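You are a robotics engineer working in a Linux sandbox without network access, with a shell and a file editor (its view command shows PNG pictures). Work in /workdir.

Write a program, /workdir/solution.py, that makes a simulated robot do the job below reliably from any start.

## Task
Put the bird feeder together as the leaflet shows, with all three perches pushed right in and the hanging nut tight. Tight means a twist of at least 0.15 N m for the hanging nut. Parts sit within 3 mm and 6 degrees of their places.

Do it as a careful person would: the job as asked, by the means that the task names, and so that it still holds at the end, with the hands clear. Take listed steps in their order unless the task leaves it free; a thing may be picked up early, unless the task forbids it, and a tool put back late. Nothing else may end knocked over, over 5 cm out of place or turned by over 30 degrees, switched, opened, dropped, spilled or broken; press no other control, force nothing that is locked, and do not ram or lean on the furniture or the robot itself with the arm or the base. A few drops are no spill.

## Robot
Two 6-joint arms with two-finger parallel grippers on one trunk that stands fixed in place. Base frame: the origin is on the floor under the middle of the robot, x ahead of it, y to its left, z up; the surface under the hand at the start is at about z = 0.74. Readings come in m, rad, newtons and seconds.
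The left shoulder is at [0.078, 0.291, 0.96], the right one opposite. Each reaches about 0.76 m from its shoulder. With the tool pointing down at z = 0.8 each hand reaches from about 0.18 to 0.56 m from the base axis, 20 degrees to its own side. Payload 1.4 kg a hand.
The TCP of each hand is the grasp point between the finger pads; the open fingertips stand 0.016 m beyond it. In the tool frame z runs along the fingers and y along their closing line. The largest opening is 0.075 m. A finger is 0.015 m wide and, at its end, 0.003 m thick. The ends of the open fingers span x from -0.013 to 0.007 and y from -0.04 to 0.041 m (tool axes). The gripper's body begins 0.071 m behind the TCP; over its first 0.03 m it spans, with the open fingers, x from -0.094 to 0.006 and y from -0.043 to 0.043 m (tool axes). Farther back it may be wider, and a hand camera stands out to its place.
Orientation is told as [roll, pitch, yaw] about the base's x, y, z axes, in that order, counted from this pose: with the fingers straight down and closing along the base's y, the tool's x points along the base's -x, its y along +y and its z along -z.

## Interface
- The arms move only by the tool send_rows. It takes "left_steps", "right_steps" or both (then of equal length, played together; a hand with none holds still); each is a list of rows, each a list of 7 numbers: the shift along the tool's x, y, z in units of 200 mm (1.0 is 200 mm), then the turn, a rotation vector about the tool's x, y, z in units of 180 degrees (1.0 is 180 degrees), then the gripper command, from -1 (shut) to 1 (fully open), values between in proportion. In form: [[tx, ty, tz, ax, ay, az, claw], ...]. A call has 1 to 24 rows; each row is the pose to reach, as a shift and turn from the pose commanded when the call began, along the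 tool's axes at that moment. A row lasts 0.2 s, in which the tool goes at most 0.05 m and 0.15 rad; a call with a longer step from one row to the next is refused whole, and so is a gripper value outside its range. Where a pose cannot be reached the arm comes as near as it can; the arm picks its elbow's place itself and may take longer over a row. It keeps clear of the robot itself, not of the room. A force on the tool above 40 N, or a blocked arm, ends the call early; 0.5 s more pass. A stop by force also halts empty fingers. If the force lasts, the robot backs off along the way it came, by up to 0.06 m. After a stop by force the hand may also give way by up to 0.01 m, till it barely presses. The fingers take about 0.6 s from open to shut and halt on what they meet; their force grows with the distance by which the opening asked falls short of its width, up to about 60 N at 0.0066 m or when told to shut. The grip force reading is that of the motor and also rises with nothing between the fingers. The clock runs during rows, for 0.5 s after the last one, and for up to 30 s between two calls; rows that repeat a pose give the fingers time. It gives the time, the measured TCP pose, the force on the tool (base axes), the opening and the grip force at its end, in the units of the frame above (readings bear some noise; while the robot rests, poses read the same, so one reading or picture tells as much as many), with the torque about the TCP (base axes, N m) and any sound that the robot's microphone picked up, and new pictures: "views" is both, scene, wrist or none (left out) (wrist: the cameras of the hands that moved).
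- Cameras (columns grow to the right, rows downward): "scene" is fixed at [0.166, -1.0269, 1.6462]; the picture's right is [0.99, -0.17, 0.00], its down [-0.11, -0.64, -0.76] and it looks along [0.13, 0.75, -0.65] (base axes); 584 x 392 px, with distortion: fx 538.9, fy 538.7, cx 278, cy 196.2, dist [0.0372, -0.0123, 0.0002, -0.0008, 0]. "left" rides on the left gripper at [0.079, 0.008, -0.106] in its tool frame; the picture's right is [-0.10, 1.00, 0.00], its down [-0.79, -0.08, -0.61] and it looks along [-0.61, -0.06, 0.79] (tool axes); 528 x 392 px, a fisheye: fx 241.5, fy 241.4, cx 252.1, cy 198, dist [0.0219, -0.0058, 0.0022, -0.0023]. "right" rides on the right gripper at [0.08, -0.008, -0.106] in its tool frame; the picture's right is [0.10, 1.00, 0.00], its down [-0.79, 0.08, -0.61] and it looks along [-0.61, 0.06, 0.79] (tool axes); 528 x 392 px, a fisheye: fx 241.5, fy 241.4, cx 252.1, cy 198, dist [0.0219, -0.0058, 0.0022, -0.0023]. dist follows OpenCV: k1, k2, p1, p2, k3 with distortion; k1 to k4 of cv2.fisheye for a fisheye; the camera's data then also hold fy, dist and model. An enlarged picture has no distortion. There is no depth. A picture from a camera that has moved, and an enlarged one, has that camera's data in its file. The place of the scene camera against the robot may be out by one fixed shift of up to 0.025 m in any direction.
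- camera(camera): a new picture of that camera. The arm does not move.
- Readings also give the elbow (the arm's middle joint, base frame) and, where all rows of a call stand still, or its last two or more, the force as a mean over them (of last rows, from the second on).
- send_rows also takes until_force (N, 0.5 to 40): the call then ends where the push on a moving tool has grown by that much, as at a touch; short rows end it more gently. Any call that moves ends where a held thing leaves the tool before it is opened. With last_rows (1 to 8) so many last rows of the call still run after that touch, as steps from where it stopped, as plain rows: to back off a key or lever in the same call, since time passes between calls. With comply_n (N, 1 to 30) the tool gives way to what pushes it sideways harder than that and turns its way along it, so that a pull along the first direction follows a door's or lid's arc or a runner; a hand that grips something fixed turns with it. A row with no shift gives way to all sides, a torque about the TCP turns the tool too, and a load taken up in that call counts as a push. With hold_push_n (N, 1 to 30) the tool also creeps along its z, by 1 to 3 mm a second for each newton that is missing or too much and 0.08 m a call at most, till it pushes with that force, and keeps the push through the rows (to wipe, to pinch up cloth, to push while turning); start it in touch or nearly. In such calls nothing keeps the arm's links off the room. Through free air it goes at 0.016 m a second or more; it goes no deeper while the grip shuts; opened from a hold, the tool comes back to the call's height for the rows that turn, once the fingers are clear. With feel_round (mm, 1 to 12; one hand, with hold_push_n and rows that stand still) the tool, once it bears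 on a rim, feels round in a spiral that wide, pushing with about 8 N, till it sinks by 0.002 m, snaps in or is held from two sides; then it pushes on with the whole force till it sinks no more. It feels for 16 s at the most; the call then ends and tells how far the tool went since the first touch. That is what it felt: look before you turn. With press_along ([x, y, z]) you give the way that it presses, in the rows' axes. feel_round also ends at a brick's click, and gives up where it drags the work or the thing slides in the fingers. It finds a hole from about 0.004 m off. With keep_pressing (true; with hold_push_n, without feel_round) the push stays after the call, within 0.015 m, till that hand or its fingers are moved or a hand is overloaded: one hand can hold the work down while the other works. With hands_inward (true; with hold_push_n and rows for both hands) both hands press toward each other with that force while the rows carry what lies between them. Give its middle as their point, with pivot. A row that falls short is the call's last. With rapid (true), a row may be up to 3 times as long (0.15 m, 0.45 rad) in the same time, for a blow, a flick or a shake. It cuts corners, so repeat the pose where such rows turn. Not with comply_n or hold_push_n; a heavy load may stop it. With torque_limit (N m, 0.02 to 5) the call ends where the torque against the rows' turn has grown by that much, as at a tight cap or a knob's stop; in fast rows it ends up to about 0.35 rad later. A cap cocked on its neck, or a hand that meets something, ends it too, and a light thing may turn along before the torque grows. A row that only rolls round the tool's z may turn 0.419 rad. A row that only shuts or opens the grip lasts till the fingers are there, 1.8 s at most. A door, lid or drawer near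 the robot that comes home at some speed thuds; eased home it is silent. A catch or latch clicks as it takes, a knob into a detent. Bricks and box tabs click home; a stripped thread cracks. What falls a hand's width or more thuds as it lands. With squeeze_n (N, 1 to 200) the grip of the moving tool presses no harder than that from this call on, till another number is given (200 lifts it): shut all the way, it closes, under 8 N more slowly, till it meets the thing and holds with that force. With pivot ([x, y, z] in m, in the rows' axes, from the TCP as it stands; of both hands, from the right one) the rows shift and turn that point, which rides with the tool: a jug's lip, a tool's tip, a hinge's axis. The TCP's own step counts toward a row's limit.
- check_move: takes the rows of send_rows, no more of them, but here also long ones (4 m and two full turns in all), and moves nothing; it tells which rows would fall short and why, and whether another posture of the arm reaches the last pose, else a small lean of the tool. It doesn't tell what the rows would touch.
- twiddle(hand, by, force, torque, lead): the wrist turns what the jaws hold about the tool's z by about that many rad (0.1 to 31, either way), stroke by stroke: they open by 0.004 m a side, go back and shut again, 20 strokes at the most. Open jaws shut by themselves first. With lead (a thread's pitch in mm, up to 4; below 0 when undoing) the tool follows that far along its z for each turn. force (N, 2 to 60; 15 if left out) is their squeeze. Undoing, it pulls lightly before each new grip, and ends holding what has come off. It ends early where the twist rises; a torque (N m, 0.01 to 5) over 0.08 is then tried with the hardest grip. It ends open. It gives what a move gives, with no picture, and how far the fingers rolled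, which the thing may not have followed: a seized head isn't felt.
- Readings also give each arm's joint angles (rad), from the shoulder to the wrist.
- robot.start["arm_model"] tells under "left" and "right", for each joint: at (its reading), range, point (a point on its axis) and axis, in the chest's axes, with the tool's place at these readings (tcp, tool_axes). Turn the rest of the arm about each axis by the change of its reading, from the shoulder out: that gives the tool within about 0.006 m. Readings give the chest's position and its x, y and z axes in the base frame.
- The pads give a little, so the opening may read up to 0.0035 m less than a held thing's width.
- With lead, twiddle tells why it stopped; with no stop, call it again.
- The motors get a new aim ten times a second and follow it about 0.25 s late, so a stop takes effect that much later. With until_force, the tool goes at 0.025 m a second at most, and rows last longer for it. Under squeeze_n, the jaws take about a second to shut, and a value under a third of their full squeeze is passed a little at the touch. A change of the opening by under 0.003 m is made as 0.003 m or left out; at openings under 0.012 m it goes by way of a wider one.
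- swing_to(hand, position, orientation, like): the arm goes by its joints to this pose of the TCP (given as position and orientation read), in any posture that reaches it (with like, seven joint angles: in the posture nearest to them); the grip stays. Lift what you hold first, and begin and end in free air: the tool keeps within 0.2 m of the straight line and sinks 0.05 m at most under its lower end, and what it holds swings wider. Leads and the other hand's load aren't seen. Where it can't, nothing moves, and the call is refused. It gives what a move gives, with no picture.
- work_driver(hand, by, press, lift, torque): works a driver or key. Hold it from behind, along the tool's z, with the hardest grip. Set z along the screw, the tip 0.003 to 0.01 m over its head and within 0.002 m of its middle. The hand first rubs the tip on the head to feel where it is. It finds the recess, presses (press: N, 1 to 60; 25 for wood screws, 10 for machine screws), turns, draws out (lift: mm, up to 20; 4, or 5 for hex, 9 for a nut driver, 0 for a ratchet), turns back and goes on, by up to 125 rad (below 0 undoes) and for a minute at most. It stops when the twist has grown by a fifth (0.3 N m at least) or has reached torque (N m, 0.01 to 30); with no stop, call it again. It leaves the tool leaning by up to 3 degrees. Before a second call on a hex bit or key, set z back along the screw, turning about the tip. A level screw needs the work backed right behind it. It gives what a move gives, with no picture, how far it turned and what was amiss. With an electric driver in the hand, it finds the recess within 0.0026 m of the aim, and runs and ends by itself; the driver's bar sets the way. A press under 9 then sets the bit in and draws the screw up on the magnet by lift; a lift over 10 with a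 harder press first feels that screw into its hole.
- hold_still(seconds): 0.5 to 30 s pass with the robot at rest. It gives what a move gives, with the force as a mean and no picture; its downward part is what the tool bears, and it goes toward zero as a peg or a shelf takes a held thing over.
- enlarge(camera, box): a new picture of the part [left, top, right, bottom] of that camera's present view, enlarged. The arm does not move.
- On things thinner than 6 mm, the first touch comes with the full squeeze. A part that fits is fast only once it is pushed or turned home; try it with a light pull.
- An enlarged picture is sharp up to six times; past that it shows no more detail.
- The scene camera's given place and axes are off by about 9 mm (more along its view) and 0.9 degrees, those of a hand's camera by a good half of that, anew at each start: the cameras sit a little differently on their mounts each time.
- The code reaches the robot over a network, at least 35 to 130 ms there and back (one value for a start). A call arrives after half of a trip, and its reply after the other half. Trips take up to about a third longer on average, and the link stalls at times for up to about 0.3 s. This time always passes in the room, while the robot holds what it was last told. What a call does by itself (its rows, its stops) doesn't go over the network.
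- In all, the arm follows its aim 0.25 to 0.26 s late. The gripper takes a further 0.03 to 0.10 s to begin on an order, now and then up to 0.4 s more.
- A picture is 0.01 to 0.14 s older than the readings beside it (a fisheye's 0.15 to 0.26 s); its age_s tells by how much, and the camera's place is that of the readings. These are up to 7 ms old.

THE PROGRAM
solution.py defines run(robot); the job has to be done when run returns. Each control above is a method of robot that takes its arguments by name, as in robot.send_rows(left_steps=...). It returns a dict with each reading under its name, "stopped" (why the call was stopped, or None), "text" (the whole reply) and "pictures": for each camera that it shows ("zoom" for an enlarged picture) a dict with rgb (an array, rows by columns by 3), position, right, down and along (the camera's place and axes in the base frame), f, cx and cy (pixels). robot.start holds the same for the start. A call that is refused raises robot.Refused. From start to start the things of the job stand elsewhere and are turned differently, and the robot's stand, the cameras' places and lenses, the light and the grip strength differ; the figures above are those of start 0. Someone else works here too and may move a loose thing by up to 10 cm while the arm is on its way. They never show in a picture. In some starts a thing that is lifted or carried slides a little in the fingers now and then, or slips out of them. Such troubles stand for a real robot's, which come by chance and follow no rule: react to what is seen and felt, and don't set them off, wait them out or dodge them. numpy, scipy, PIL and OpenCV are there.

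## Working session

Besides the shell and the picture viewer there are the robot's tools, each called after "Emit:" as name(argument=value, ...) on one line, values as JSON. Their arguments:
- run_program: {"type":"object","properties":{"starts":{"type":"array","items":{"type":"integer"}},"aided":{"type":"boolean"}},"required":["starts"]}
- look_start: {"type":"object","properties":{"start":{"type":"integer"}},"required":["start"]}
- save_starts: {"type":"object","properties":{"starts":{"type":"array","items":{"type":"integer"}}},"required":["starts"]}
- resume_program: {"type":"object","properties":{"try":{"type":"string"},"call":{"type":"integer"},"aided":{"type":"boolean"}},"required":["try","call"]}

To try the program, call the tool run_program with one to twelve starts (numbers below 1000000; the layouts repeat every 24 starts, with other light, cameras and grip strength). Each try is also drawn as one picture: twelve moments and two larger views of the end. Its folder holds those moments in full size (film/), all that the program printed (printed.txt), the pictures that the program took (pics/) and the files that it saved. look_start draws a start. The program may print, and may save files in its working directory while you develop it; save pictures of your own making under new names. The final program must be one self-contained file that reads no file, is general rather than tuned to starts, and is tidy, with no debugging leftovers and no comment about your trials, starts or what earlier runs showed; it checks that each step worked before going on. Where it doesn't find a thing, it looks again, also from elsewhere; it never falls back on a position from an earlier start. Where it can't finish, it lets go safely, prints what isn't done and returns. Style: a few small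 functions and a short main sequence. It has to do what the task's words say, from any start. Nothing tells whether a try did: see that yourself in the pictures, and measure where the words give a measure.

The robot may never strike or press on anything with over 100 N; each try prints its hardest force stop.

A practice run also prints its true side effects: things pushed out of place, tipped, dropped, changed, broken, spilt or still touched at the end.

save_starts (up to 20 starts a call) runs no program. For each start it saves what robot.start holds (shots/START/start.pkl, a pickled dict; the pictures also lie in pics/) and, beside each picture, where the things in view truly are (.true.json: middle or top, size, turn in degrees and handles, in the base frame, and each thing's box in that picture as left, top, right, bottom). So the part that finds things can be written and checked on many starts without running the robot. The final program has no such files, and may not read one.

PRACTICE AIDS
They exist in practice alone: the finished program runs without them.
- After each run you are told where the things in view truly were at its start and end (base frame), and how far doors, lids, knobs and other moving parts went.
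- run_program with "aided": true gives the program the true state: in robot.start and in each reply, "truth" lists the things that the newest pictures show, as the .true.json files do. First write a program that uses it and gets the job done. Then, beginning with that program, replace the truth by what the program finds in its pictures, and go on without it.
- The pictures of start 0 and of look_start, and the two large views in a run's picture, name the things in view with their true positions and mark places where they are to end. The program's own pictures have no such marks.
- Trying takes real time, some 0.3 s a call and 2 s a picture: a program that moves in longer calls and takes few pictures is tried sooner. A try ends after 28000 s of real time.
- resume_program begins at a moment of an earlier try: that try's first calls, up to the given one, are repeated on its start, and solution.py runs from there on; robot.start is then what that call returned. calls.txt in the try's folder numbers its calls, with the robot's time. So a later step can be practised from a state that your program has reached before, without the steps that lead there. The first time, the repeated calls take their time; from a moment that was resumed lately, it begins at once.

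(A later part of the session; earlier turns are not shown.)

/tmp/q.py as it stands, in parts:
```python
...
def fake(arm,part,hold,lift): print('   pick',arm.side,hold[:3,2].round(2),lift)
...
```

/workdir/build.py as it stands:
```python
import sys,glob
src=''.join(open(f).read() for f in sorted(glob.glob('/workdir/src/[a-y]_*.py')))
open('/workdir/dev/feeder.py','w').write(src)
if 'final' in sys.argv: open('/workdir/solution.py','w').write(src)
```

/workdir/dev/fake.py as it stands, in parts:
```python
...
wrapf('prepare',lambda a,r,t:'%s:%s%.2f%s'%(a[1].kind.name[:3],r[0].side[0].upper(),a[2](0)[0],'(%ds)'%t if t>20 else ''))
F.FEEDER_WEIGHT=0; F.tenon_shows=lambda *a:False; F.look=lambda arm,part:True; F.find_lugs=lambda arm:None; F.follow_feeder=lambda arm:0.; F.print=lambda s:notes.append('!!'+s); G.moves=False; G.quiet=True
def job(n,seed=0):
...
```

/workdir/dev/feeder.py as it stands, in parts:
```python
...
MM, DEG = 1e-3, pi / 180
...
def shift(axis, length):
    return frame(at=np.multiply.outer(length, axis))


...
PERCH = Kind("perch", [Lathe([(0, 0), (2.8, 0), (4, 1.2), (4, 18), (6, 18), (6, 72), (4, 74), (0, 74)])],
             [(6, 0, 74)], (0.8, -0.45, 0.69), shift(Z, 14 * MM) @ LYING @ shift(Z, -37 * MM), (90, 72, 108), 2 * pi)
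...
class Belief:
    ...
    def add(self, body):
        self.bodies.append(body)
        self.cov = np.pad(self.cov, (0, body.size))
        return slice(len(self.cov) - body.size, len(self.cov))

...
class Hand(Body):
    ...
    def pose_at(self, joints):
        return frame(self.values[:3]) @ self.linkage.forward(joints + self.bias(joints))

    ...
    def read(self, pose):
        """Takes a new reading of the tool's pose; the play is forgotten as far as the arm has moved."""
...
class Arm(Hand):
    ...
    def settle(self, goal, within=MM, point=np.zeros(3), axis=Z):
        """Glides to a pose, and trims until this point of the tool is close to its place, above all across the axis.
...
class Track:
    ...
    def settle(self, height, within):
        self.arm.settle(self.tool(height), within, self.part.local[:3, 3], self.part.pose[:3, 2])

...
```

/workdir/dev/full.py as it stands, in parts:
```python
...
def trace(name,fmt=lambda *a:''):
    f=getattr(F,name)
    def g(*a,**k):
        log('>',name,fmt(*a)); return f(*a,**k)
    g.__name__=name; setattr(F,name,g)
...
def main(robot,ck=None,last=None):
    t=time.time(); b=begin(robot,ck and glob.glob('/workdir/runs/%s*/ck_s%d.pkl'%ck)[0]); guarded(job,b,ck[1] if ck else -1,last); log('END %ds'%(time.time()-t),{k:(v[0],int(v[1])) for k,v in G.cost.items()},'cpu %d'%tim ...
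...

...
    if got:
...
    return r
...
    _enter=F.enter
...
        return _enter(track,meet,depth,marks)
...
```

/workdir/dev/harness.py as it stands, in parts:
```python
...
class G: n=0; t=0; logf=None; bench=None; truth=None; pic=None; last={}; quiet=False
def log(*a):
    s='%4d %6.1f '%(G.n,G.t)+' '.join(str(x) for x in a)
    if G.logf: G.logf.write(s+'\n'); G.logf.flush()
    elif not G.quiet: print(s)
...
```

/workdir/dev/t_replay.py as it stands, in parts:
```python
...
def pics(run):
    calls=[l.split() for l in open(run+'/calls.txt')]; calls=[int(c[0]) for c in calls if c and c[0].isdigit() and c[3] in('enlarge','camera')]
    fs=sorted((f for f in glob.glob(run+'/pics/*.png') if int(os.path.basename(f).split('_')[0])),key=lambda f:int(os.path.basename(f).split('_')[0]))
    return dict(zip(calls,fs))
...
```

```bash
cd /workdir; cat dev/harness.py; diff keep/src_v1/b_belief.py src/b_belief.py
```

```text
"dev only: logs, checkpoints"
import sys,os,pickle,io,time,traceback,glob,json
import numpy as np, cv2
import feeder as F
from feeder import *
np.set_printoptions(precision=2,suppress=True,linewidth=220)
KINDS={k.name:k for k in (DISH,CONE,COLLAR,PERCH,TUBE,ROOF,NUT,ROD,TIPS,CRADLES,LUGS)}
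class G: n=0; t=0; logf=None; bench=None; truth=None; pic=None; last={}; quiet=False
def log(*a):
    s='%4d %6.1f '%(G.n,G.t)+' '.join(str(x) for x in a)
    if G.logf: G.logf.write(s+'\n'); G.logf.flush()
    elif not G.quiet: print(s)
F.log=log
class Spy:
    def __init__(s,robot): s._r=robot; s.start=robot.start; s.Refused=robot.Refused
    def __getattr__(s,name):
        f=getattr(s._r,name)
        def call(**k):
            t0=time.time()
            try: r=f(**k)
            except s._r.Refused as e:
                log('REFUSED',name,str(e)[:300]); raise
            c=G.cost.setdefault(name,[0,0]); c[0]+=1; c[1]+=round(time.time()-t0,1)
            G.n+=1; G.t=r.get('time',G.t); G.reply=r
            if r.get('truth'): G.truth=r['truth']
            if r.get('pictures'): G.pic={k:v for k,v in list(r['pictures'].values())[0].items() if k!='rgb'}
            txt=r.get('text','')
            extra=[l for l in txt.split('\n') if l and not l.startswith(('time','left_','right_','chest','truth','stops so far')) and 'joints allow' not in l] if name not in('enlarge','camera') else []
            if G.gaps and name=='send_rows': log('   gaps',[(r[h+'_finger_gap'],r[h+'_gripper_force']) for h in('left','right')])
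            if r.get('stopped') or (extra and G.verbose): log('  reply',name,r.get('stopped'),extra)
            return r
        return call
G.cost={}; G.verbose=True; G.gaps=False
class Pk(pickle.Pickler):
    def persistent_id(s,o):
        if isinstance(o,F.Kind): return o.name
        if isinstance(o,Spy) or o is getattr(G.bench,'robot',0): return 'robot'
        if isinstance(o,np.ndarray) and o.ndim==3 and o.size>1e5: return 'none'
class Up(pickle.Unpickler):
    def persistent_load(s,k): return s.robot if k=='robot' else None if k=='none' else KINDS[k]
def dump(o,f):
    with open(f,'wb') as h: Pk(h).dump(o)
def undump(f,robot=None):
    u=Up(open(f,'rb')); u.robot=robot; o=u.load(); b=o[0] if isinstance(o,tuple) else o
    if not hasattr(b,'calibrated'):
        b.calibrated=b.floor==BOARD; b.dice=np.random.default_rng(0)
        for x in b.belief.bodies: x.strayed=False; x.gripped=0; x.shunned=[]
    b.slack=getattr(b,'slack',0.)
    for a in b.arms: a.burden=getattr(a,'burden',0); a.force=np.zeros(3)
    return o
def mark(name,*extra):
    dump((G.bench,G.n,extra),f'ck_{name}.pkl'); log('MARK',name,'call',G.n)
def overlay(pic,kind,pose,hiding,pose0=None):
    im=np.clip(pic.rgb,0,255).astype(np.uint8); k=528/len(im); im=cv2.resize(im,(528,528),interpolation=cv2.INTER_CUBIC)
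    for P,cols in ((pose0,((0,255,255),)*2),(pose,((255,0,0),(0,0,255)))):
        if P is None: continue
        e=Edges(pic,kind,P,hiding,(7 if P is pose else 14)/k)
        if len(e.points)==0: continue
        for u,o in zip(e.project(P)[0],e.outline): cv2.circle(im,tuple(np.round(((u+.5)*k-.5)*16).astype(int).tolist()),18,cols[0] if o else cols[1],-1,cv2.LINE_AA,4)
    return im
_fit,_measure=F.fit,F.measure
def fit_(picture,kind,pose,prior,doubt,blockers):
    r=_fit(picture,kind,pose,prior,doubt,blockers); G.fits.append(dict(crop=picture,pose=r[0],info=r[1],agree=r[2],prior=prior,doubt=doubt,hiding=blockers,size=picture.size)); return r
def measure_(arm,part,picture,*a,**k):
    if G.logf: dump((arm.bench,arm.side,arm.belief.bodies.index(part),G.pic,a or tuple(k.values())),f'm/{G.n:04d}.pkl')
    t=time.time(); G.fits=[]; ok=_measure(arm,part,picture,*a,**k); G.last=L=max(G.fits,key=lambda f:f['agree'])
    tw=twist_between(L['prior'],L['pose']); w=both(arm.camera.pose)@tw*np.repeat([1e3,1/DEG],3)
    G.line='%s %s %s agree %.2f chi %.1f size %d'%(arm.side[0].upper(),part.kind.name,'ok' if ok else 'NO',L['agree'],tw@solve(L['doubt'],tw),L['size'])+(' vs %.2f'%min(f['agree'] for f in G.fits))*(len(G.fits)>1)
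    log('see',G.line,w.round(1),'%.1fs'%(time.time()-t))
    G.im=overlay(L['crop'],part.kind,L['pose'],L['hiding'],L['prior'])
    cv2.putText(G.im,'%d %s'%(G.n,G.line),(3,18),0,.55,(255,255,0),2)
    if G.logf: cv2.imwrite(f'm/{G.n:04d}.jpg',G.im[...,::-1])
    return ok
F.fit,F.measure=fit_,measure_
U=np.repeat([1e3,1/DEG],3)
def rel(a,c):
    J=both(c.pose).T@a.seen_from(c); return twist_between(SAME,inv(c.pose)@a.pose)*U, np.sqrt(np.diag(J@a.belief.cov@J.T))*U
def report(b):
    for a in b.arms:
        sd=np.sqrt(np.diag(b.belief.cov))
        log(a.side,'base',a.values[:3]*1e3,'off',a.values[3:9]/DEG,'sd',sd[a.errors][3:9]/DEG,'sag',a.values[9:15]/DEG,'cam',twist_between(a.mount,a.camera.local)*np.repeat([1e3,1/DEG],3),'sd',sd[a.camera.errors]*np.repeat([1e3,1/DEG],3))
    for p in b.parts: log(p.kind.name,p.known,(p.middle*1e3).round(1),'z axis',p.pose[:3,2],'yaw %.1f'%(np.arctan2(p.pose[1,0],p.pose[0,0])/DEG))
    log('board',b.board.round(3).tolist())
def begin(robot,ck=None):
    os.makedirs('m',exist_ok=True); G.logf=open('log.txt','w'); spy=Spy(robot); G.n=0; G.truth=robot.start.get('truth')
    if ck:
        G.bench,G.n,G.extra=undump(ck,spy); log('resumed',ck)
    else: G.bench=Bench(spy)
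    return G.bench
def guarded(f,*a):
    try: f(*a)
    except Exception:
        log(traceback.format_exc()); print(traceback.format_exc()[-700:])
def snap(cam,name,box=None):
    r=G.bench.robot.enlarge(camera=cam,box=box) if box else G.bench.robot.camera(camera=cam)
    cv2.imwrite(name+'.jpg',list(r['pictures'].values())[0]['rgb'][...,::-1])
def scene(P,size,name):
    if not hasattr(G,'sc'): G.sc=G.bench.robot.camera(camera='scene')['pictures']['scene']
    c=G.sc; x=array([c['right'],c['down'],c['along']])@(array(P)-c['position']); u=x[:2]/x[2]*c['f']+[c['cx'],c['cy']]; w=size*c['f']/x[2]/2
    box=[int(max(0,u[0]-w*1.3)),int(max(0,u[1]-w)),int(min(583,u[0]+w*1.3)),int(min(391,u[1]+w))]
    try: snap('scene',name,box)
    except Exception: pass
def load_pic(run,ref):
    for f in sorted(glob.glob(run+'/pics/*.json')):
        d=json.load(open(f))
        if 'f' in d and all(np.allclose(d[k],ref[k]) for k in ('f','cx','cy','position','age_s')): break
    else: raise KeyError
    d['rgb']=cv2.imread(f[:-4]+'png')[...,::-1].copy(); return Picture(d)
def replay(run,n):
    b,side,i,ref,a=undump(f'{run}/m/{n:04d}.pkl'); arm=getattr(b,side); G.n=n
    if not hasattr(b,'lugs'): b.lugs=Part(b.belief,LUGS,b.dish)
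    return b,arm,b.belief.bodies[i],load_pic(run,ref),a
def tile(ims,cols=4,scale=.7,out='/workdir/pics/m.png'):
    ims=[cv2.resize(i,None,fx=scale,fy=scale,interpolation=cv2.INTER_AREA) for i in ims]
    h=max(i.shape[0] for i in ims);w=max(i.shape[1] for i in ims)
    W=np.zeros((h*((len(ims)+cols-1)//cols),w*cols,3),np.uint8)
    for k,i in enumerate(ims): W[k//cols*h:k//cols*h+i.shape[0],k%cols*w:k%cols*w+i.shape[1]]=i
    cv2.imwrite(out,W[...,::-1])
_glide=F.Arm.glide
def glide_(self,goal,*a,**k):
    q0=self.joints; tq=self.joints_for(goal); r=_glide(self,goal,*a,**k)
    if G.moves: log('   glide',self.side[0],'want',((tq-q0)*1e3).round(),'miss',((tq-self.joints)*1e3).round(),'lead',((self.aim-self.joints)*1e3).round(),(twist_between(self.pose,goal)*U).round(1))
    return r
F.Arm.glide=glide_; G.moves=True
def zoom(arm,P,name,half=44):
    u=arm.lens.pixels(apply(inv(arm.camera.pose),P)); u=np.clip(u,half,arm.lens.size-half-1); snap(arm.side,name,np.r_[u-half,u+half].astype(int).tolist())
75c75,76
<         self.kind, self.known, self.strayed, self.picked_at = kind, False, False, None
---
>         self.kind, self.picked_at = kind, None
>         self.known = self.strayed = self.seated = False
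181,182c182
<         self.loosen(np.diag(np.r_[0.01, 0.008, 0.008, array([0.7, 0.7, 0.7, 3.5, 1.2, 3, 0, 2, 2, 2, 2, 1]) * DEG,
<                                   self.PLAY_SIZE] ** 2))
---
>         self.forget()
186a187,195
> 
>     def forget(self):
>         """Doubts all that has been learnt of the arm's errors."""
>         self.loosen(np.diag(np.r_[0.01, 0.008, 0.008, array([0.7, 0.7, 0.7, 3.5, 1.2, 3, 0, 2, 2, 2, 2, 1]) * DEG,
>                                   self.PLAY_SIZE] ** 2))
> 
>     def allow_play(self):
>         """Allows that the arm is a good deal off in its present posture."""
>         self.loosen(np.diag(np.r_[np.zeros(self.PLAY.start), 5 * self.PLAY_SIZE] ** 2))
```

```bash
cd /workdir; python3 - <<'E'
import re
s=open('dev/fake.py').read()
if 'tenon_shows' not in s:
    s=s.replace("F.FEEDER_WEIGHT=0;","F.FEEDER_WEIGHT=0; F.tenon_shows=lambda *a:False;")
    open('dev/fake.py','w').write(s)
s=open('dev/full.py').read()
if 'tenon_shows' not in s:
    s+='''
_ts=F.tenon_shows
def ts(arm,perch):
    _sample=F.sample; got=[]
    def smp(*a,**k):
        r=_sample(*a,**k); got.append((r,a[1])); return r
    _ph=F.photograph; pics=[]
    def ph(*a,**k):
        r=_ph(*a,**k); pics.append(r); got.clear(); return r
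    F.sample,F.photograph=smp,ph
    try: r=_ts(arm,perch)
    finally: F.sample,F.photograph=_sample,_ph
    if got:
        v,px=got[-1]; v=v[0,:,1]; log('!! tenon',bool(r),'n',len(v),'median %.2f'%np.median(v),np.percentile(v,[10,90]).round(2))
        im=np.ascontiguousarray(np.clip(pics[-1].rgb,0,255).astype(np.uint8))
        for u in np.reshape(px,(-1,2)): cv2.circle(im,tuple(np.round(u).astype(int).tolist()),1,(255,0,0),-1)
        cv2.imwrite('tenon_%04d.jpg'%G.n,im[...,::-1])
    else: log('!! tenon',bool(r),'too few points')
    return r
F.tenon_shows=ts
_hm=F.has_moved
def hm(dish,arm,joints,sighting):
    r=_hm(dish,arm,joints,sighting); log('!! has_moved',r,((arm.pose_at(joints)@arm.camera.local@sighting-dish.pose)[:3,3]*1e3).round(1),'joints',((arm.joints-joints)*1e3).round()); return r
F.has_moved=hm
trace('make_room',lambda b,p,h:p.kind.name)
def miss_socket(steps=(2,3,4),up=.012):
    "the first approach of a perch goes too high"
    _enter=F.enter
    def enter(track,meet,depth,marks):
        if track.part.kind is PERCH and G.step in steps and G.step not in G.missed:
            G.missed.add(G.step); _sink=track.sink; first=track.aside
            def sink(stop):
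                del track.sink; track.aside=first@shift(track.up,up); log('!! injected miss')
                track.settle(meet+.003,1.5*MM); r=track.sink(stop); track.aside=first; return r
            track.sink=sink
        return _enter(track,meet,depth,marks)
    G.missed=set(); F.enter=enter
'''
    open('dev/full.py','w').write(s)
E
python3 build.py; python3 dev/lint.py | tail -5; (timeout 500 python3 dev/fake.py 2 14 > /tmp/f1.txt 2>&1 &  timeout 500 python3 dev/fake.py 23 7 > /tmp/f2.txt 2>&1; wait); cat /tmp/f1.txt /tmp/f2.txt | cut -c1-400
```

```text
once ['run']
big measure 32
undefined set() 2166 lines
2 con:L0.38 col:L0.31 per:R0.45 per:L0.26 [dish>0.35,0.06] per:R0.46 tub:L1.00 roo:R0.71 nut:R0.23 turn:0.19 | 308 calls 23s
14 [tube>0.36,0.09] con:L0.15 [dish>0.48,0.26] col:L0.45 per:L0.45 per:R0.31 [dish>0.44,0.18] per:R0.45 tub:L1.00 [dish>0.39,0.19] roo:R0.69 nut:R0.41 turn:0.37 | 368 calls 33s
23 [dish>0.38,-0.02] con:L0.33 col:L0.24 per:R0.45 per:R0.18 [dish>0.46,-0.04] per:R0.46 tub:L1.00 [dish>0.38,-0.03] roo:R0.71 nut:R0.35 turn:0.57 | 335 calls 35s
7 [dish>0.43,0.27] con:L0.41 col:L0.54 [dish>0.43,-0.02] per:R0.46(24s) per:R0.46 [dish>0.47,-0.13] per:R0.46 tub:L1.00 [dish>0.43,-0.15] roo:R0.67 nut:R0.37 turn:0.49 | 363 calls 62s
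```

```bash
cd /workdir; cat src/d_arm.py
```

```text
# ---------------------------------------------------------------- moving

ARMS_APART = 0.035                                 # the robot itself keeps its arms about this far from each other
JOINT_CHOICES = np.arange(1, 64)[:, None] >> np.arange(6) & 1
STIFFNESS = array([80, 80, 80, 10, 10, 10])        # of the joints, in N m per rad


def shortest_way(nodes, is_open):
    """The open legs that lead from the first node to the second, if any; legs are tried only as they are needed."""
    cost, proven = cdist(nodes, nodes) + 0.2, set()
    for _ in range(400):
        before, way = dijkstra(cost, indices=0, return_predecessors=True)[1], [1]
        while before[way[0]] >= 0:
            way.insert(0, before[way[0]])
        for a, b in set(zip(way, way[1:])) - proven:
            if not is_open(nodes[a], nodes[b]):
                cost[a, b] = cost[b, a] = 0
                break
            proven.add((a, b))
        else:
            return list(zip(nodes[way], nodes[way[1:]]))
    return []


class Arm(Hand):
    """Drives one arm. `aim` is where its motors are told to be; they stick within `friction` of it."""

    def __init__(self, bench, side):
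        super().__init__(bench.belief, bench.robot.start, side)
        self.bench, self.claw, self.outward = bench, 1.0, 1 if side == "left" else -1
        self.read(tool_pose(bench.robot.start, side))
        self.aim, self.friction = self.joints, array([3, 8, 5.5, 6, 6.5, 6]) / 1000
        self.gripped, self.burden = 0.0, 0.0       # the width and the weight of what it holds
        self.force = np.zeros(3)                   # on the tool, beyond that weight
        self.shunned = []                          # postures in which the present step went wrong

    @property
    def other(self):
        return next(arm for arm in self.bench.arms if arm is not self)

    @property
    def held(self):
        return [part for part in self.bench.parts if part.known and part.rides_on(self)]

    def send(self, aims, loaded, **options):
        """Plays joint aims as rows, and tells whether a limit ended them. Only a load keeps a long lead."""
        way = np.vstack([self.aim, *aims])
        poses = self.linkage.forward(way + self.strain(way, self.burden * Z))
        steps = twist_between(SAME, inv(poses[0]) @ poses[1:])
        rows = np.c_[steps[:, :3] / 0.2, steps[:, 3:] / pi, np.full(len(steps), self.claw)].tolist()
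        try:
            reply = self.bench.robot.send_rows(**{self.side + "_steps": rows}, **options)
        except self.bench.robot.Refused as why:
            self.aim = self.joints
            raise Trouble("a move was refused: %s" % why)
        self.read(tool_pose(reply, self.side))
        self.gap, self.force = reply[self.side + "_finger_gap"], reply[self.side + "_force"] + self.burden * Z
        fell_short = "out of reach" in reply["text"]
        lead = (aims[-1] - self.joints) * (not reply["stopped"] and not fell_short)
        self.aim = self.joints + (lead if loaded else np.clip(lead, -self.friction, self.friction))
        for part in self.held:
            if part.parent is self and (self.gap < 0.6 * self.gripped or "left the tool" in reply["text"]):
                self.burden = 0
                part.lose()
                raise Slip("the %s slipped out" % part.kind.name)
        if fell_short and np.ptp(way, axis=0).any():
            raise Trouble("the %s arm did not get there" % self.side)
        if reply["stopped"] and not options.keys() & {"torque_limit", "until_force"}:
            raise Trouble("the %s arm was stopped: %s" % (self.side, reply["stopped"]))
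        return bool(reply["stopped"])

    def strain(self, joints, force):
        """How far ahead each joint has to be aimed for the fingertips to push with this force."""
        return self.linkage.screws(joints, 0.01 * Z)[..., :3] @ force / STIFFNESS

    def efforts(self, path):
        """How many rows each step of a path of joint angles takes at the top speed."""
        steps = twist_between(self.linkage.forward(path[:-1]), self.linkage.forward(path[1:]))
        turns = abs(np.diff(path, axis=0)).max(1)
        return np.max([norm(steps[:, :3]) / 0.04, norm(steps[:, 3:]) / 0.12, turns / 0.17], 0)

    def follow(self, path, pace=1.0, push=None, rows=1, **options):
        """Follows a dense path of joint angles at a share of the top speed, aiming ahead by each joint's friction.
        Where it is to touch something, `push` is the force on that. Tells whether a limit ended the move."""
        if not np.isfinite(path).all():
            raise Trouble("the %s arm cannot reach" % self.side)
        clock = np.r_[0, np.cumsum(self.efforts(path) / pace + 1e-9)]
        count = max(int(clock[-1]) + 1, rows)
        ticks = np.r_[0.4, np.arange(1, count), count - 0.4, count] if count > 1 else np.ones(1)
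        marks = np.stack([np.interp(np.r_[0, ticks] / count * clock[-1], clock, joint) for joint in path.T], 1)
        lead, aims = self.aim - self.joints, [self.aim]
        for before, joints in zip(marks, marks[1:]):
            lead = np.where(abs(joints - before) > 0.0007, np.sign(joints - before) * self.friction, lead)
            step = array([aims[-1], joints + lead + (0 if push is None else self.strain(joints, push))])
            aims += list(np.linspace(*step, int(self.efforts(step)[0] / 1.15) + 2)[1:])
        aims = aims[1:] + aims[-1:] * (3 if count > 3 else 1)
        return any(self.send(aims[first:first + 22], push is not None or first + 22 < len(aims), **options)
                   for first in range(0, len(aims), 22))

    def line(self, goal):
        """The joint angles along the straight way to this pose."""
        path = self.joints_for(nudge(self.pose, np.linspace(0, 1, 25)[:, None] * twist_between(self.pose, goal)))
        return np.vstack([self.joints, path[1:]])

    def glide(self, goal, pace=0.4, push=None):
        self.follow(self.line(goal), pace, push)

    def press(self, force):
        self.send([self.aim + share * self.strain(self.joints, force) for share in (0.3, 0.6, 1, 1)], True)

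    def rebalance(self, force):
        """Adds this force for good, without moving."""
        aim = self.aim
        self.press(force)
        self.aim = aim

    def bear(self, weight):
        """Takes up or gives back a weight on the spot, as the soft joints would else sag or spring back."""
        if weight != self.burden:
            self.rebalance((weight - self.burden) * Z)
        self.burden = weight

    def settle(self, goal, within=MM, point=np.zeros(3), axis=Z):
        """Glides to a pose, and trims until this point of the tool is close to its place, above all across the axis.
        As each joint that moves lands a little off, it moves only those that are worth it.
        Where it meets something firm, it eases off and stays."""
        weights = np.diag([1, 1, 1, 0.04, 0.04, 0.04]) - np.pad(0.55 * np.outer(axis, axis), (0, 3))
        stuck = 0
        for attempt in range(8):
            miss = weights @ twist_between(self.pose @ frame(point), goal @ frame(point))
            if norm(miss) < within * (1 + 0.06 * attempt) or stuck == 2:
                return
            rates = weights @ self.linkage.screws(self.joints, point).T * JOINT_CHOICES[:, None]
            turns = np.linalg.pinv(rates) @ miss
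            costs = norm((rates @ turns[..., None])[..., 0] - miss) ** 2 + (rates ** 2).sum((1, 2)) * 0.003 ** 2
            start, lead = self.joints, self.aim - self.joints
            path = self.line(goal) if norm(miss) > 4 * MM else array([start, start + turns[costs.argmin()]])
            self.follow(path, 0.4)
            if norm(self.force) > 12:
                return self.rebalance(0.8 * self.force)
            left = weights @ twist_between(self.pose @ frame(point), goal @ frame(point))
            stuck = (stuck + 1) * (left @ miss > 0.7 * miss @ miss)
            way = np.sign(path[-1] - start) * (abs(path[-1] - start) > 0.0007)
            short = np.clip((path[-1] - self.joints) * way, -0.01, 0.01) * (way * lead < 0)
            self.friction = np.clip(self.friction + 0.1 * short, 0.001, 0.016)

    def grip(self, gap, squeeze=30):
        """Opens the fingers to this gap, or shuts them with this force."""
        self.claw = float(np.clip(2 * gap / OPEN - 1, -1, 1))
        self.send([self.aim] * (3 if gap else 6), not gap, squeeze_n=squeeze)

    def balls(self, joints, gaps):
        """Spheres round hand and arm, some room to spare included: their centres for each posture, and radii."""
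        links = frame(self.values[:3]) @ self.linkage.links(joints + self.bias(joints))
        finger = np.vstack([FINGER_BALLS + [0, gap / 2, 0, 0] for gap in gaps])
        hand = np.vstack([finger, finger * [1, -1, 1, 1], PALM_BALLS + [0, 0, 0, 0.002]])
        points, wrist = self.linkage.points, self.linkage.wrist
        forward = unit(points[4] - wrist)
        centres = [apply(links[:, 1], np.linspace(points[1], points[2], 4)[1:3]),
                   apply(links[:, 2], np.linspace(points[2], points[3], 5)),
                   apply(links[:, 3], array([wrist + 0.068 * forward, points[3] + 0.045 * forward])),
                   apply(links[:, 5] @ self.linkage.tool, hand[:, :3])]
        return np.concatenate(centres, 1), np.r_[np.full(9, 0.052), hand[:, 3]]

    def clearance(self, joints, gaps=None, part=None):
        """For each posture, the least room round this arm with what it holds, or with these gaps at this part."""
        centres, radii = self.balls(joints, gaps or [self.gap])
        if self.held and part is None:
            skin = apply(inv(self.pose), np.vstack([apply(held.pose, held.kind.skin) for held in self.held]))
            centres = np.concatenate([centres, apply(self.pose_at(joints), skin)], 1)
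            radii = np.r_[radii, np.zeros(len(skin))]
        room = np.minimum(self.bench.distance(centres, self.held + [part]), self.other.distance(centres) - ARMS_APART)
        upper_arm, offsets = centres[:, 1:2] - centres[:, :1], centres[:, 7:] - centres[:, :1]
        shares = np.clip((offsets * upper_arm).sum(-1) / norm(upper_arm) ** 2, -1, 2)
        room[:, 7:] = np.minimum(room[:, 7:], norm(offsets - shares[..., None] * upper_arm) - 0.044)
        return (room - radii).min(1)

    def distance(self, points):
        """How far points are from this arm."""
        centres, radii = self.balls(self.joints[None], [self.gap])
        return (cdist(centres[0], points.reshape(-1, 3)) - radii[:, None]).min(0).reshape(points.shape[:-1])

    def leeway(self, joints):
        """How far each posture is from the joints' limits and from a stretched elbow."""
        low, high = self.linkage.limits.T
        to_limits = np.minimum(joints - low, high - joints).min(-1)
        return np.nan_to_num(np.minimum(to_limits, 0.43 * joints[..., 2] ** 2), nan=-1)

    def way_out(self, poses):
        """The freest short path away from one of these poses: up, back along the fingers, or toward the shoulder."""
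        paths = []
        for pose in poses:
            back, home = -pose[:3, 2], unit((self.linkage.points[0] - pose[:3, 3]) * [1, 1, 0])
            paths += [self.joints_for(shift(unit(way), np.linspace(0, 0.045, 16)) @ pose)
                      for way in (Z, back, Z + back, 3 * Z + home, Z + home)]
        paths = [path for path in paths if self.leeway(path).min() > 0]
        if not paths:
            raise Trouble("the %s arm has no way out" % self.side)
        return max(paths, key=lambda path: np.minimum(self.clearance(path[::3]), 0.004).sum()
                   + 0.02 * min(self.leeway(path).min(), 0.1))

    def withdraw(self):
        self.follow(self.way_out([self.pose]), 0.4)

    def rate(self, poses, gaps, part, slack=0.0):
        """Marks from 0 to 1 for each row of stations: 0 if one is out of reach or touches something.
        A plan that is under way may have some slack."""
        slack += self.bench.slack
        joints = self.joints_for(poses.reshape(-1, 4, 4)).reshape(poses.shape[:-2] + (6,))
        marks = np.clip((self.leeway(joints).min(-1) - 0.04 + 5 * slack) / 0.3, 0, 1) ** 0.5
        marks *= abs(np.diff(np.nan_to_num(joints), axis=-2)).max((-1, -2), initial=0) < 1
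        for posture in self.shunned:
            marks *= 1 - 0.85 * np.exp(-(norm(np.nan_to_num(joints) - posture).min(-1) / 0.4) ** 2)
        for station in range(poses.shape[-3])[::-1]:
            alive = marks > 0
            if alive.any():
                room = self.clearance(joints[alive, station], gaps, part)
                marks[alive] *= np.clip((room - 0.002 + slack) / 0.01, 0, 1) ** 0.4
        return marks

    def levelled(self, joints, ups, heights=None):
        """These postures with the tool leant so that these directions in it point up, and at these heights."""
        poses = self.pose_at(joints)
        poses[:, :3, :3] = rot(np.cross((poses[:, :3, :3] @ ups[..., None])[..., 0], Z)) @ poses[:, :3, :3]
        if heights is not None:
            poses[:, 2, 3] = heights
        return self.joints_for(poses)

    def route(self, goal, room, scatter):
        """The legs of a way to these joint angles that keeps this room, or as much as its ends allow.
        What is held stays level if it is to end so."""
        ends, dice = array([self.joints, goal]), self.bench.dice
        tips, tight = self.pose_at(ends), self.clearance(ends) - 0.002
        level = self.held and norm(tips[0, 2, :3] - tips[1, 2, :3]) < 0.2

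        def is_free(path):
            away = cdist(self.pose_at(path)[:, :3, 3], tips[:, :3, 3])
            return self.clearance(path) >= np.minimum((tight + 0.15 * away).min(1), room)

        def between(a, b):
            path = np.linspace(a, b, int(abs(a - b).max() / 0.025) + 2)
            rows = np.linspace(*self.pose_at(array([a, b]))[:, 2], len(path))
            return self.levelled(path, unit(rows[:, :3]), rows[:, 3]) if level else path

        def is_open(a, b):
            path = between(a, b)
            return self.leeway(path).min() > min(self.leeway(ends).min() - 0.005, 0.05) and is_free(path).all()

        if is_open(*ends):
            return [between(*ends)]
        mixed = ends[0] + dice.uniform(0, 1, (600, 6)) * (ends[1] - ends[0]) + dice.normal(0, scatter, (600, 6))
        for _ in range(2 * bool(level)):
            mixed = self.levelled(mixed[self.leeway(mixed) > 0], tips[0, 2, :3])
        nodes = np.vstack([self.joints_for(chain(shift(Z, 0.015 * np.arange(1, 9) ** 1.33), tips)), mixed])
        nodes = nodes[self.leeway(nodes) > 0.07]
        nodes = np.vstack([ends, nodes[is_free(nodes)][:90]])
        return [between(*leg) for leg in shortest_way(nodes, is_open)]

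    def travel(self, goal):
        """Goes to a pose through free air."""
        if not self.try_travel(goal):
            self.shunned.append(np.nan_to_num(self.joints_for(goal)))
            raise Trouble("no free way for the %s arm" % self.side)

    def try_travel(self, goal):
        joints = self.joints_for(goal)
        possible = self.leeway(joints) > 0 and self.clearance(joints[None])[0] > -0.008
        for room, scatter in ((0.02, 0.3), (0.015, 0.6), (0.01, 0.2)) * int(possible):
            if legs := self.route(joints, room, scatter):
                for leg in legs:
                    self.follow(leg, 0.7 if self.held else 1)
                return True
        return False


class Bench:
    """The robot, its arms, the parts, and the room round them."""
    PLATFORM = array([(-0.2, -0.44, 0.80), (0.168, 0.44, 0.862)])
    POST = array([(-0.025, -0.025, 0.8), (0.025, 0.025, 1.6)])
    SIDES = 0.56

    def __init__(self, robot):
        self.robot, self.belief, self.dice = robot, Belief(), np.random.default_rng(0)
        self.parts = [Part(self.belief, kind) for kind in (DISH, ROOF, COLLAR, CONE, TUBE, PERCH, PERCH, PERCH, NUT)]
        self.dish, self.roof, self.collar, self.cone, self.tube, *self.perches, self.nut = self.parts
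        self.rod, self.lugs = Part(self.belief, ROD, self.dish, shift(Z, ROD_TOP)), Part(self.belief, LUGS, self.dish)
        self.arms = self.left, self.right = Arm(self, "left"), Arm(self, "right")
        self.cradles = [Part(self.belief, CRADLES) for _ in self.perches]
        self.board = array([(0.17, -0.5), (0.7, 0.5)])
        self.calibrated = False                    # until then, the arms stay above all parts
        self.good = 0.15                           # a plan with this mark is not worth moving things for
        self.slack = 0.0                           # by so much plans may eat into the room to spare

    def outside(self, points):
        """How far points are beyond the board's edge."""
        return (abs(points[..., :2] - self.board.mean(0)) - np.ptp(self.board, axis=0) / 2).max(-1)

    def ground(self, points):
        """The height of the board, or of the table beside it, under these points."""
        return np.interp(self.outside(points), (-0.005, 0.012), (BOARD, TABLE))

    def room(self, points):
        """How far points are from the ground, the robot, the side tables, and the leaflet behind the board."""
        (x, y, z), foot = points.T, self.board[1, 0] + 0.015 if self.calibrated else 0.515
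        for u, v, _ in (part.middle for part in self.parts if part.known and part.strayed):
            foot = np.maximum(foot, u + 0.03 - 3 * (y - v) ** 2)
        leaflet = np.maximum(0.9 * (foot - x) + 0.43 * (z - BOARD), z - 1.01)
        robot = [norm(points - np.clip(points, *corners)) for corners in (self.PLATFORM, self.POST)]
        floor = self.ground(points) if self.calibrated else BOARD + ROD_TOP
        return np.min([z - floor + 0.0015, leaflet, np.maximum(self.SIDES - abs(y), z - 0.98), *robot], 0)

    def distance(self, points, ignored=(), room=True):
        """How far points are from the parts and cradles where they were last seen, and from the room.
        Long distances come out too short."""
        cylinders = [(part.pose @ pose, *sizes) for part in self.parts + self.cradles
                     if part not in ignored for pose, *sizes in part.kind.bulk]
        shape, points = points.shape[:-1], points.reshape(-1, 3)
        least = self.room(points) if room else np.full(len(points), np.inf)
        for pose, radius, low, high, bore in cylinders:
            away = cdist(apply(pose, Z[None] * (low + high) / 2), points)[0] - np.hypot(radius, (high - low) / 2)
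            near = np.flatnonzero(away < np.minimum(least, 0.075))
            u, v, w = apply(inv(pose), points[near]).T
            out, beyond = np.maximum(np.hypot(u, v) - radius, bore - np.hypot(u, v)), np.maximum(low - w, w - high)
            away[near] = np.where((out > 0) & (beyond > 0), np.hypot(out, beyond), np.maximum(out, beyond))
            least = np.minimum(least, away)
        return least.reshape(shape)
```

```bash
cd /workdir; cat > solution.py <<'E'
import sys; sys.path.insert(0,'/workdir/dev')
import full
def run(robot):
    k=int(abs(robot.start['left_position'][0])*1e4)%3
    full.miss_socket((2+k,),(.011,.013,.012)[k])
    full.main(robot,last=5)
E
```

```text
(no output)
```

Emit:
run_program(starts=[146,158,167,170,182,191,145,150,165,154], aided=true)

```text
start 146: the program ran to its end; ended at 559 s after 385 calls; force stops 0; side effects: none; picture: runs/093_start146/film.png
truly, at the start (base frame, m): feeder dish middle [0.351, 0.061, 0.84], turned -124.0 degrees; seed cone middle [0.548, 0.143, 0.762], turned 55.0 degrees; port collar middle [0.549, 0.227, 0.778], turned 9.0 degrees; perch middle [0.366, -0.169, 0.763], turned -89.0 degrees; perch middle [0.368, -0.229, 0.763], turned -89.0 degrees; perch middle [0.369, -0.289, 0.763], turned -89.0 degrees; seed tube middle [0.302, 0.217, 0.791], turned -70.0 degrees; feeder roof middle [0.545, -0.155, 0.765], turned -75.0 degrees; hanging nut middle [0.406, -0.332, 0.758], turned -70.0 degrees; bird feeder parts board middle [0.431, 0.003, 0.751], turned -89.0 degrees
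truly, at the end (base frame, m): feeder dish middle [0.41, 0.062, 0.84], turned -5.0 degrees; seed cone middle [0.41, 0.062, 0.776], turned 0.0 degrees; port collar middle [0.404, 0.067, 0.792], turned -125.0 degrees; perch middle [0.473, 0.09, 0.785], turned 113.0 degrees; perch middle [0.404, -0.005, 0.785], turned -7.0 degrees; perch middle [0.355, 0.1, 0.785], turned -123.0 degrees; seed tube middle [0.302, 0.217, 0.791], turned -70.0 degrees; feeder roof middle [0.545, -0.155, 0.765], turned -75.0 degrees; hanging nut middle [0.406, -0.332, 0.758], turned -70.0 degrees; sponge middle [0.585, -0.655, 0.896]; bird feeder parts board middle [0.431, 0.003, 0.751], turned -89.0 degrees; coffee bean beaker middle [0.44, -0.75, 0.92], turned 90.0 degrees

start 158: the program ran to its end; ended at 814 s after 572 calls; force stops 0; side effects: none; picture: runs/093_start158/film.png
truly, at the start (base frame, m): feeder dish middle [0.511, 0.084, 0.84], turned 113.0 degrees; seed cone middle [0.372, 0.009, 0.762], turned -28.0 degrees; port collar middle [0.484, 0.428, 0.778], turned -168.0 degrees; perch middle [0.421, -0.115, 0.763], turned -90.0 degrees; perch middle [0.421, -0.175, 0.763], turned -90.0 degrees; perch middle [0.421, -0.235, 0.763], turned -90.0 degrees; seed tube middle [0.301, 0.114, 0.788], turned -61.0 degrees; feeder roof middle [0.524, -0.358, 0.765], turned -94.0 degrees; hanging nut middle [0.526, -0.254, 0.758], turned 15.0 degrees; bird feeder parts board middle [0.49, 0.055, 0.751], turned -90.0 degrees
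truly, at the end (base frame, m): feeder dish middle [0.496, -0.005, 0.84], turned 30.0 degrees; seed cone middle [0.497, -0.004, 0.776], turned -128.0 degrees; port collar middle [0.5, 0.002, 0.792], turned 150.0 degrees; perch middle [0.529, -0.064, 0.785], turned 26.0 degrees; perch middle [0.428, -0.006, 0.785], turned -104.0 degrees; perch middle [0.529, 0.053, 0.785], turned 158.0 degrees; seed tube middle [0.367, 0.123, 0.791], turned -47.0 degrees; feeder roof middle [0.524, -0.358, 0.765], turned -94.0 degrees; hanging nut middle [0.527, -0.254, 0.758], turned 15.0 degrees; bird feeder parts board middle [0.49, 0.055, 0.751], turned -90.0 degrees; coffee bean beaker middle [0.49, -0.7, 0.92], turned 90.0 degrees; sponge middle [0.635, -0.605, 0.896]
433 trouble: the perch is not in its place
440 trouble: cannot pick up the fallen perch

start 167: the program ran to its end; ended at 735 s after 477 calls; force stops 0; side effects: none; picture: runs/093_start167/film.png
truly, at the start (base frame, m): feeder dish middle [0.499, -0.073, 0.84], turned 88.0 degrees; seed cone middle [0.388, 0.226, 0.762], turned 97.0 degrees; port collar middle [0.53, 0.145, 0.778], turned -156.0 degrees; perch middle [0.421, -0.215, 0.763], turned -90.0 degrees; perch middle [0.421, -0.275, 0.763], turned -90.0 degrees; perch middle [0.421, -0.335, 0.763], turned -90.0 degrees; seed tube middle [0.356, 0.112, 0.791], turned 63.0 degrees; feeder roof middle [0.59, -0.286, 0.765], turned 31.0 degrees; hanging nut middle [0.593, -0.423, 0.758], turned -65.0 degrees; bird feeder parts board middle [0.49, -0.045, 0.751], turned -90.0 degrees
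truly, at the end (base frame, m): feeder dish middle [0.466, -0.084, 0.84], turned 113.0 degrees; seed cone middle [0.466, -0.083, 0.776], turned -54.0 degrees; port collar middle [0.466, -0.092, 0.792], turned -7.0 degrees; perch middle [0.458, -0.151, 0.785], turned -9.0 degrees; perch middle [0.529, -0.057, 0.785], turned 115.0 degrees; perch middle [0.414, -0.043, 0.785], turned -127.0 degrees; seed tube middle [0.356, 0.112, 0.791], turned 63.0 degrees; feeder roof middle [0.59, -0.286, 0.765], turned 31.0 degrees; hanging nut middle [0.592, -0.422, 0.758], turned -65.0 degrees; bird feeder parts board middle [0.49, -0.045, 0.751], turned -90.0 degrees
194 trouble: the left arm cannot bring the collar there

start 170: the program ran to its end; ended at 701 s after 500 calls; force stops 0; side effects: none; picture: runs/093_start170/film.png
truly, at the start (base frame, m): feeder dish middle [0.351, 0.061, 0.84], turned -124.0 degrees; seed cone middle [0.548, 0.143, 0.762], turned 55.0 degrees; port collar middle [0.549, 0.227, 0.778], turned 9.0 degrees; perch middle [0.366, -0.169, 0.763], turned -89.0 degrees; perch middle [0.368, -0.229, 0.763], turned -89.0 degrees; perch middle [0.369, -0.289, 0.763], turned -89.0 degrees; seed tube middle [0.302, 0.217, 0.791], turned -70.0 degrees; feeder roof middle [0.545, -0.155, 0.765], turned -75.0 degrees; hanging nut middle [0.406, -0.332, 0.758], turned -70.0 degrees; bird feeder parts board middle [0.431, 0.003, 0.751], turned -89.0 degrees
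truly, at the end (base frame, m): feeder dish middle [0.437, 0.116, 0.84], turned 13.0 degrees; seed cone middle [0.437, 0.117, 0.776], turned 171.0 degrees; port collar middle [0.444, 0.121, 0.792], turned 133.0 degrees; perch middle [0.488, 0.161, 0.785], turned 131.0 degrees; perch middle [0.452, 0.05, 0.785], turned 11.0 degrees; perch middle [0.373, 0.135, 0.785], turned -104.0 degrees; seed tube middle [0.302, 0.217, 0.791], turned -70.0 degrees; feeder roof middle [0.545, -0.155, 0.765], turned -75.0 degrees; hanging nut middle [0.406, -0.331, 0.758], turned -70.0 degrees; bird feeder parts board middle [0.431, 0.003, 0.751], turned -89.0 degrees; sponge middle [0.585, -0.655, 0.896]; coffee bean beaker middle [0.44, -0.75, 0.92], turned 90.0 degrees
58 trouble: the dish was moved during the survey

start 182: the program ran to its end; ended at 828 s after 595 calls; force stops 0; side effects: none; picture: runs/093_start182/film.png
truly, at the start (base frame, m): feeder dish middle [0.511, 0.084, 0.84], turned 113.0 degrees; seed cone middle [0.372, 0.009, 0.762], turned -27.0 degrees; port collar middle [0.484, 0.429, 0.778], turned -168.0 degrees; perch middle [0.421, -0.115, 0.763], turned -90.0 degrees; perch middle [0.421, -0.175, 0.763], turned -90.0 degrees; perch middle [0.421, -0.235, 0.763], turned -90.0 degrees; seed tube middle [0.301, 0.114, 0.788], turned -61.0 degrees; feeder roof middle [0.524, -0.358, 0.765], turned -94.0 degrees; hanging nut middle [0.526, -0.254, 0.758], turned 16.0 degrees; coffee bean beaker middle [0.49, -0.7, 0.92], turned 90.0 degrees; bird feeder parts board middle [0.49, 0.055, 0.751], turned -90.0 degrees; sponge middle [0.635, -0.605, 0.896]
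truly, at the end (base frame, m): feeder dish middle [0.452, 0.013, 0.84], turned -16.0 degrees; seed cone middle [0.452, 0.013, 0.776], turned -173.0 degrees; port collar middle [0.446, 0.02, 0.792], turned -136.0 degrees; perch middle [0.518, 0.03, 0.784], turned 104.0 degrees; perch middle [0.406, 0.062, 0.785], turned -138.0 degrees; perch middle [0.433, -0.051, 0.785], turned -16.0 degrees; seed tube middle [0.344, 0.123, 0.791], turned -59.0 degrees; feeder roof middle [0.524, -0.358, 0.765], turned -94.0 degrees; hanging nut middle [0.527, -0.254, 0.758], turned 15.0 degrees; bird feeder parts board middle [0.49, 0.055, 0.751], turned -90.0 degrees; coffee bean beaker middle [0.49, -0.7, 0.92], turned 90.0 degrees; sponge middle [0.635, -0.605, 0.896]

start 191: the program ran to its end; ended at 628 s after 459 calls; force stops 0; side effects: none; picture: runs/093_start191/film.png
truly, at the start (base frame, m): feeder dish middle [0.499, -0.073, 0.84], turned 88.0 degrees; seed cone middle [0.388, 0.226, 0.762], turned 97.0 degrees; port collar middle [0.53, 0.145, 0.778], turned -156.0 degrees; perch middle [0.421, -0.215, 0.763], turned -90.0 degrees; perch middle [0.421, -0.275, 0.763], turned -90.0 degrees; perch middle [0.421, -0.335, 0.763], turned -90.0 degrees; seed tube middle [0.356, 0.112, 0.791], turned 63.0 degrees; feeder roof middle [0.59, -0.286, 0.765], turned 31.0 degrees; hanging nut middle [0.593, -0.423, 0.758], turned -65.0 degrees; bird feeder parts board middle [0.49, -0.045, 0.751], turned -90.0 degrees
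truly, at the end (base frame, m): feeder dish middle [0.434, -0.112, 0.84], turned 137.0 degrees; seed cone middle [0.434, -0.112, 0.776], turned -12.0 degrees; port collar middle [0.441, -0.106, 0.792], turned 136.0 degrees; perch middle [0.481, -0.063, 0.785], turned 138.0 degrees; perch middle [0.454, -0.177, 0.785], turned 22.0 degrees; perch middle [0.37, -0.096, 0.785], turned -104.0 degrees; seed tube middle [0.356, 0.112, 0.791], turned 63.0 degrees; feeder roof middle [0.59, -0.286, 0.765], turned 31.0 degrees; hanging nut middle [0.592, -0.422, 0.758], turned -65.0 degrees; bird feeder parts board middle [0.49, -0.045, 0.751], turned -90.0 degrees

start 145: the program ran to its end; ended at 565 s after 373 calls; force stops 0; side effects: none; picture: runs/093_start145/film.png
truly, at the start (base frame, m): feeder dish middle [0.445, 0.035, 0.84], turned 92.0 degrees; seed cone middle [0.521, 0.261, 0.762], turned 98.0 degrees; port collar middle [0.415, 0.224, 0.778], turned -116.0 degrees; perch middle [0.324, -0.116, 0.763], turned -90.0 degrees; perch middle [0.323, -0.176, 0.763], turned -90.0 degrees; perch middle [0.323, -0.236, 0.763], turned -90.0 degrees; seed tube middle [0.415, 0.416, 0.791], turned 126.0 degrees; feeder roof middle [0.243, 0.026, 0.765], turned -159.0 degrees; hanging nut middle [0.449, -0.235, 0.758], turned 139.0 degrees; bird feeder parts board middle [0.393, 0.053, 0.751], turned -90.0 degrees; bird feeder leaflet middle [0.703, 0.128, 0.873], turned -84.0 degrees
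truly, at the end (base frame, m): feeder dish middle [0.396, 0.012, 0.84], turned -30.0 degrees; seed cone middle [0.395, 0.012, 0.776], turned -67.0 degrees; port collar middle [0.392, 0.005, 0.792], turned -30.0 degrees; perch middle [0.362, 0.071, 0.785], turned -151.0 degrees; perch middle [0.463, 0.012, 0.785], turned 89.0 degrees; perch middle [0.361, -0.046, 0.785], turned -30.0 degrees; seed tube middle [0.415, 0.416, 0.791], turned 126.0 degrees; feeder roof middle [0.243, 0.026, 0.765], turned -159.0 degrees; hanging nut middle [0.449, -0.235, 0.758], turned 139.0 degrees; sponge middle [0.535, -0.605, 0.896]; bird feeder parts board middle [0.393, 0.053, 0.751], turned -90.0 degrees; coffee bean beaker middle [0.39, -0.7, 0.92], turned 90.0 degrees

start 150: the program ran to its end; ended at 615 s after 388 calls; force stops 0; side effects: none; picture: runs/093_start150/film.png
truly, at the start (base frame, m): feeder dish middle [0.339, -0.093, 0.84], turned 172.0 degrees; seed cone middle [0.291, 0.03, 0.762], turned 116.0 degrees; port collar middle [0.44, 0.383, 0.778], turned -85.0 degrees; perch middle [0.373, -0.197, 0.763], turned -89.0 degrees; perch middle [0.374, -0.257, 0.763], turned -89.0 degrees; perch middle [0.375, -0.317, 0.763], turned -89.0 degrees; seed tube middle [0.502, 0.249, 0.791], turned 160.0 degrees; feeder roof middle [0.549, -0.188, 0.765], turned -8.0 degrees; hanging nut middle [0.454, -0.334, 0.758], turned 55.0 degrees; bird feeder parts board middle [0.439, -0.026, 0.751], turned -89.0 degrees
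truly, at the end (base frame, m): feeder dish middle [0.359, 0.174, 0.84], turned 135.0 degrees; port collar middle [0.362, 0.167, 0.792], turned 16.0 degrees; perch middle [0.407, 0.223, 0.785], turned 139.0 degrees; perch middle [0.294, 0.192, 0.785], turned -101.0 degrees; perch middle [0.377, 0.11, 0.785], turned 14.0 degrees; seed tube middle [0.503, 0.249, 0.791], turned 160.0 degrees; feeder roof middle [0.549, -0.188, 0.765], turned -8.0 degrees; hanging nut middle [0.454, -0.333, 0.758], turned 55.0 degrees; bird feeder parts board middle [0.439, -0.026, 0.751], turned -89.0 degrees

start 165: the program ran to its end; ended at 613 s after 421 calls; force stops 0; side effects: none; picture: runs/093_start165/film.png
truly, at the start (base frame, m): feeder dish middle [0.409, 0.036, 0.84], turned 76.0 degrees; seed cone middle [0.376, 0.285, 0.762], turned 6.0 degrees; port collar middle [0.429, 0.387, 0.778], turned 83.0 degrees; perch middle [0.375, -0.118, 0.763], turned -89.0 degrees; perch middle [0.376, -0.178, 0.763], turned -89.0 degrees; perch middle [0.377, -0.238, 0.763], turned -89.0 degrees; seed tube middle [0.279, 0.285, 0.791], turned 148.0 degrees; feeder roof middle [0.615, -0.273, 0.765], turned 159.0 degrees; hanging nut middle [0.515, -0.335, 0.758], turned 106.0 degrees; bird feeder parts board middle [0.441, 0.053, 0.751], turned -89.0 degrees
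truly, at the end (base frame, m): feeder dish middle [0.386, 0.143, 0.84], turned 19.0 degrees; seed cone middle [0.386, 0.144, 0.776], turned 94.0 degrees; port collar middle [0.377, 0.146, 0.792], turned -101.0 degrees; perch middle [0.43, 0.195, 0.785], turned 137.0 degrees; perch middle [0.319, 0.158, 0.785], turned -102.0 degrees; perch middle [0.406, 0.08, 0.785], turned 17.0 degrees; seed tube middle [0.279, 0.285, 0.791], turned 148.0 degrees; feeder roof middle [0.615, -0.273, 0.765], turned 159.0 degrees; hanging nut middle [0.515, -0.334, 0.758], turned 106.0 degrees; bird feeder parts board middle [0.441, 0.053, 0.751], turned -89.0 degrees; coffee bean beaker middle [0.44, -0.7, 0.92], turned 90.0 degrees; sponge middle [0.585, -0.605, 0.896]

start 154: the program ran to its end; ended at 543 s after 359 calls; force stops 0; side effects: none; picture: runs/093_start154/film.png
truly, at the start (base frame, m): feeder dish middle [0.296, -0.017, 0.84], turned -62.0 degrees; seed cone middle [0.309, 0.268, 0.762], turned -158.0 degrees; port collar middle [0.485, 0.246, 0.778], turned -96.0 degrees; perch middle [0.325, -0.212, 0.763], turned -90.0 degrees; perch middle [0.325, -0.272, 0.763], turned -90.0 degrees; perch middle [0.325, -0.332, 0.763], turned -90.0 degrees; seed tube middle [0.472, 0.077, 0.791], turned 94.0 degrees; feeder roof middle [0.468, -0.202, 0.765], turned -17.0 degrees; hanging nut middle [0.437, -0.437, 0.758], turned 173.0 degrees; bird feeder parts board middle [0.395, -0.042, 0.751], turned -90.0 degrees; bird feeder leaflet middle [0.704, 0.001, 0.873], turned -86.0 degrees
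truly, at the end (base frame, m): feeder dish middle [0.335, 0.152, 0.84], turned -136.0 degrees; seed cone middle [0.335, 0.152, 0.776], turned 85.0 degrees; port collar middle [0.333, 0.145, 0.792], turned -16.0 degrees; perch middle [0.401, 0.17, 0.785], turned 115.0 degrees; perch middle [0.289, 0.201, 0.785], turned -136.0 degrees; perch middle [0.317, 0.088, 0.785], turned -16.0 degrees; seed tube middle [0.472, 0.077, 0.791], turned 94.0 degrees; feeder roof middle [0.468, -0.202, 0.765], turned -17.0 degrees; hanging nut middle [0.436, -0.437, 0.758], turned 173.0 degrees; bird feeder parts board middle [0.395, -0.042, 0.751], turned -90.0 degrees
```

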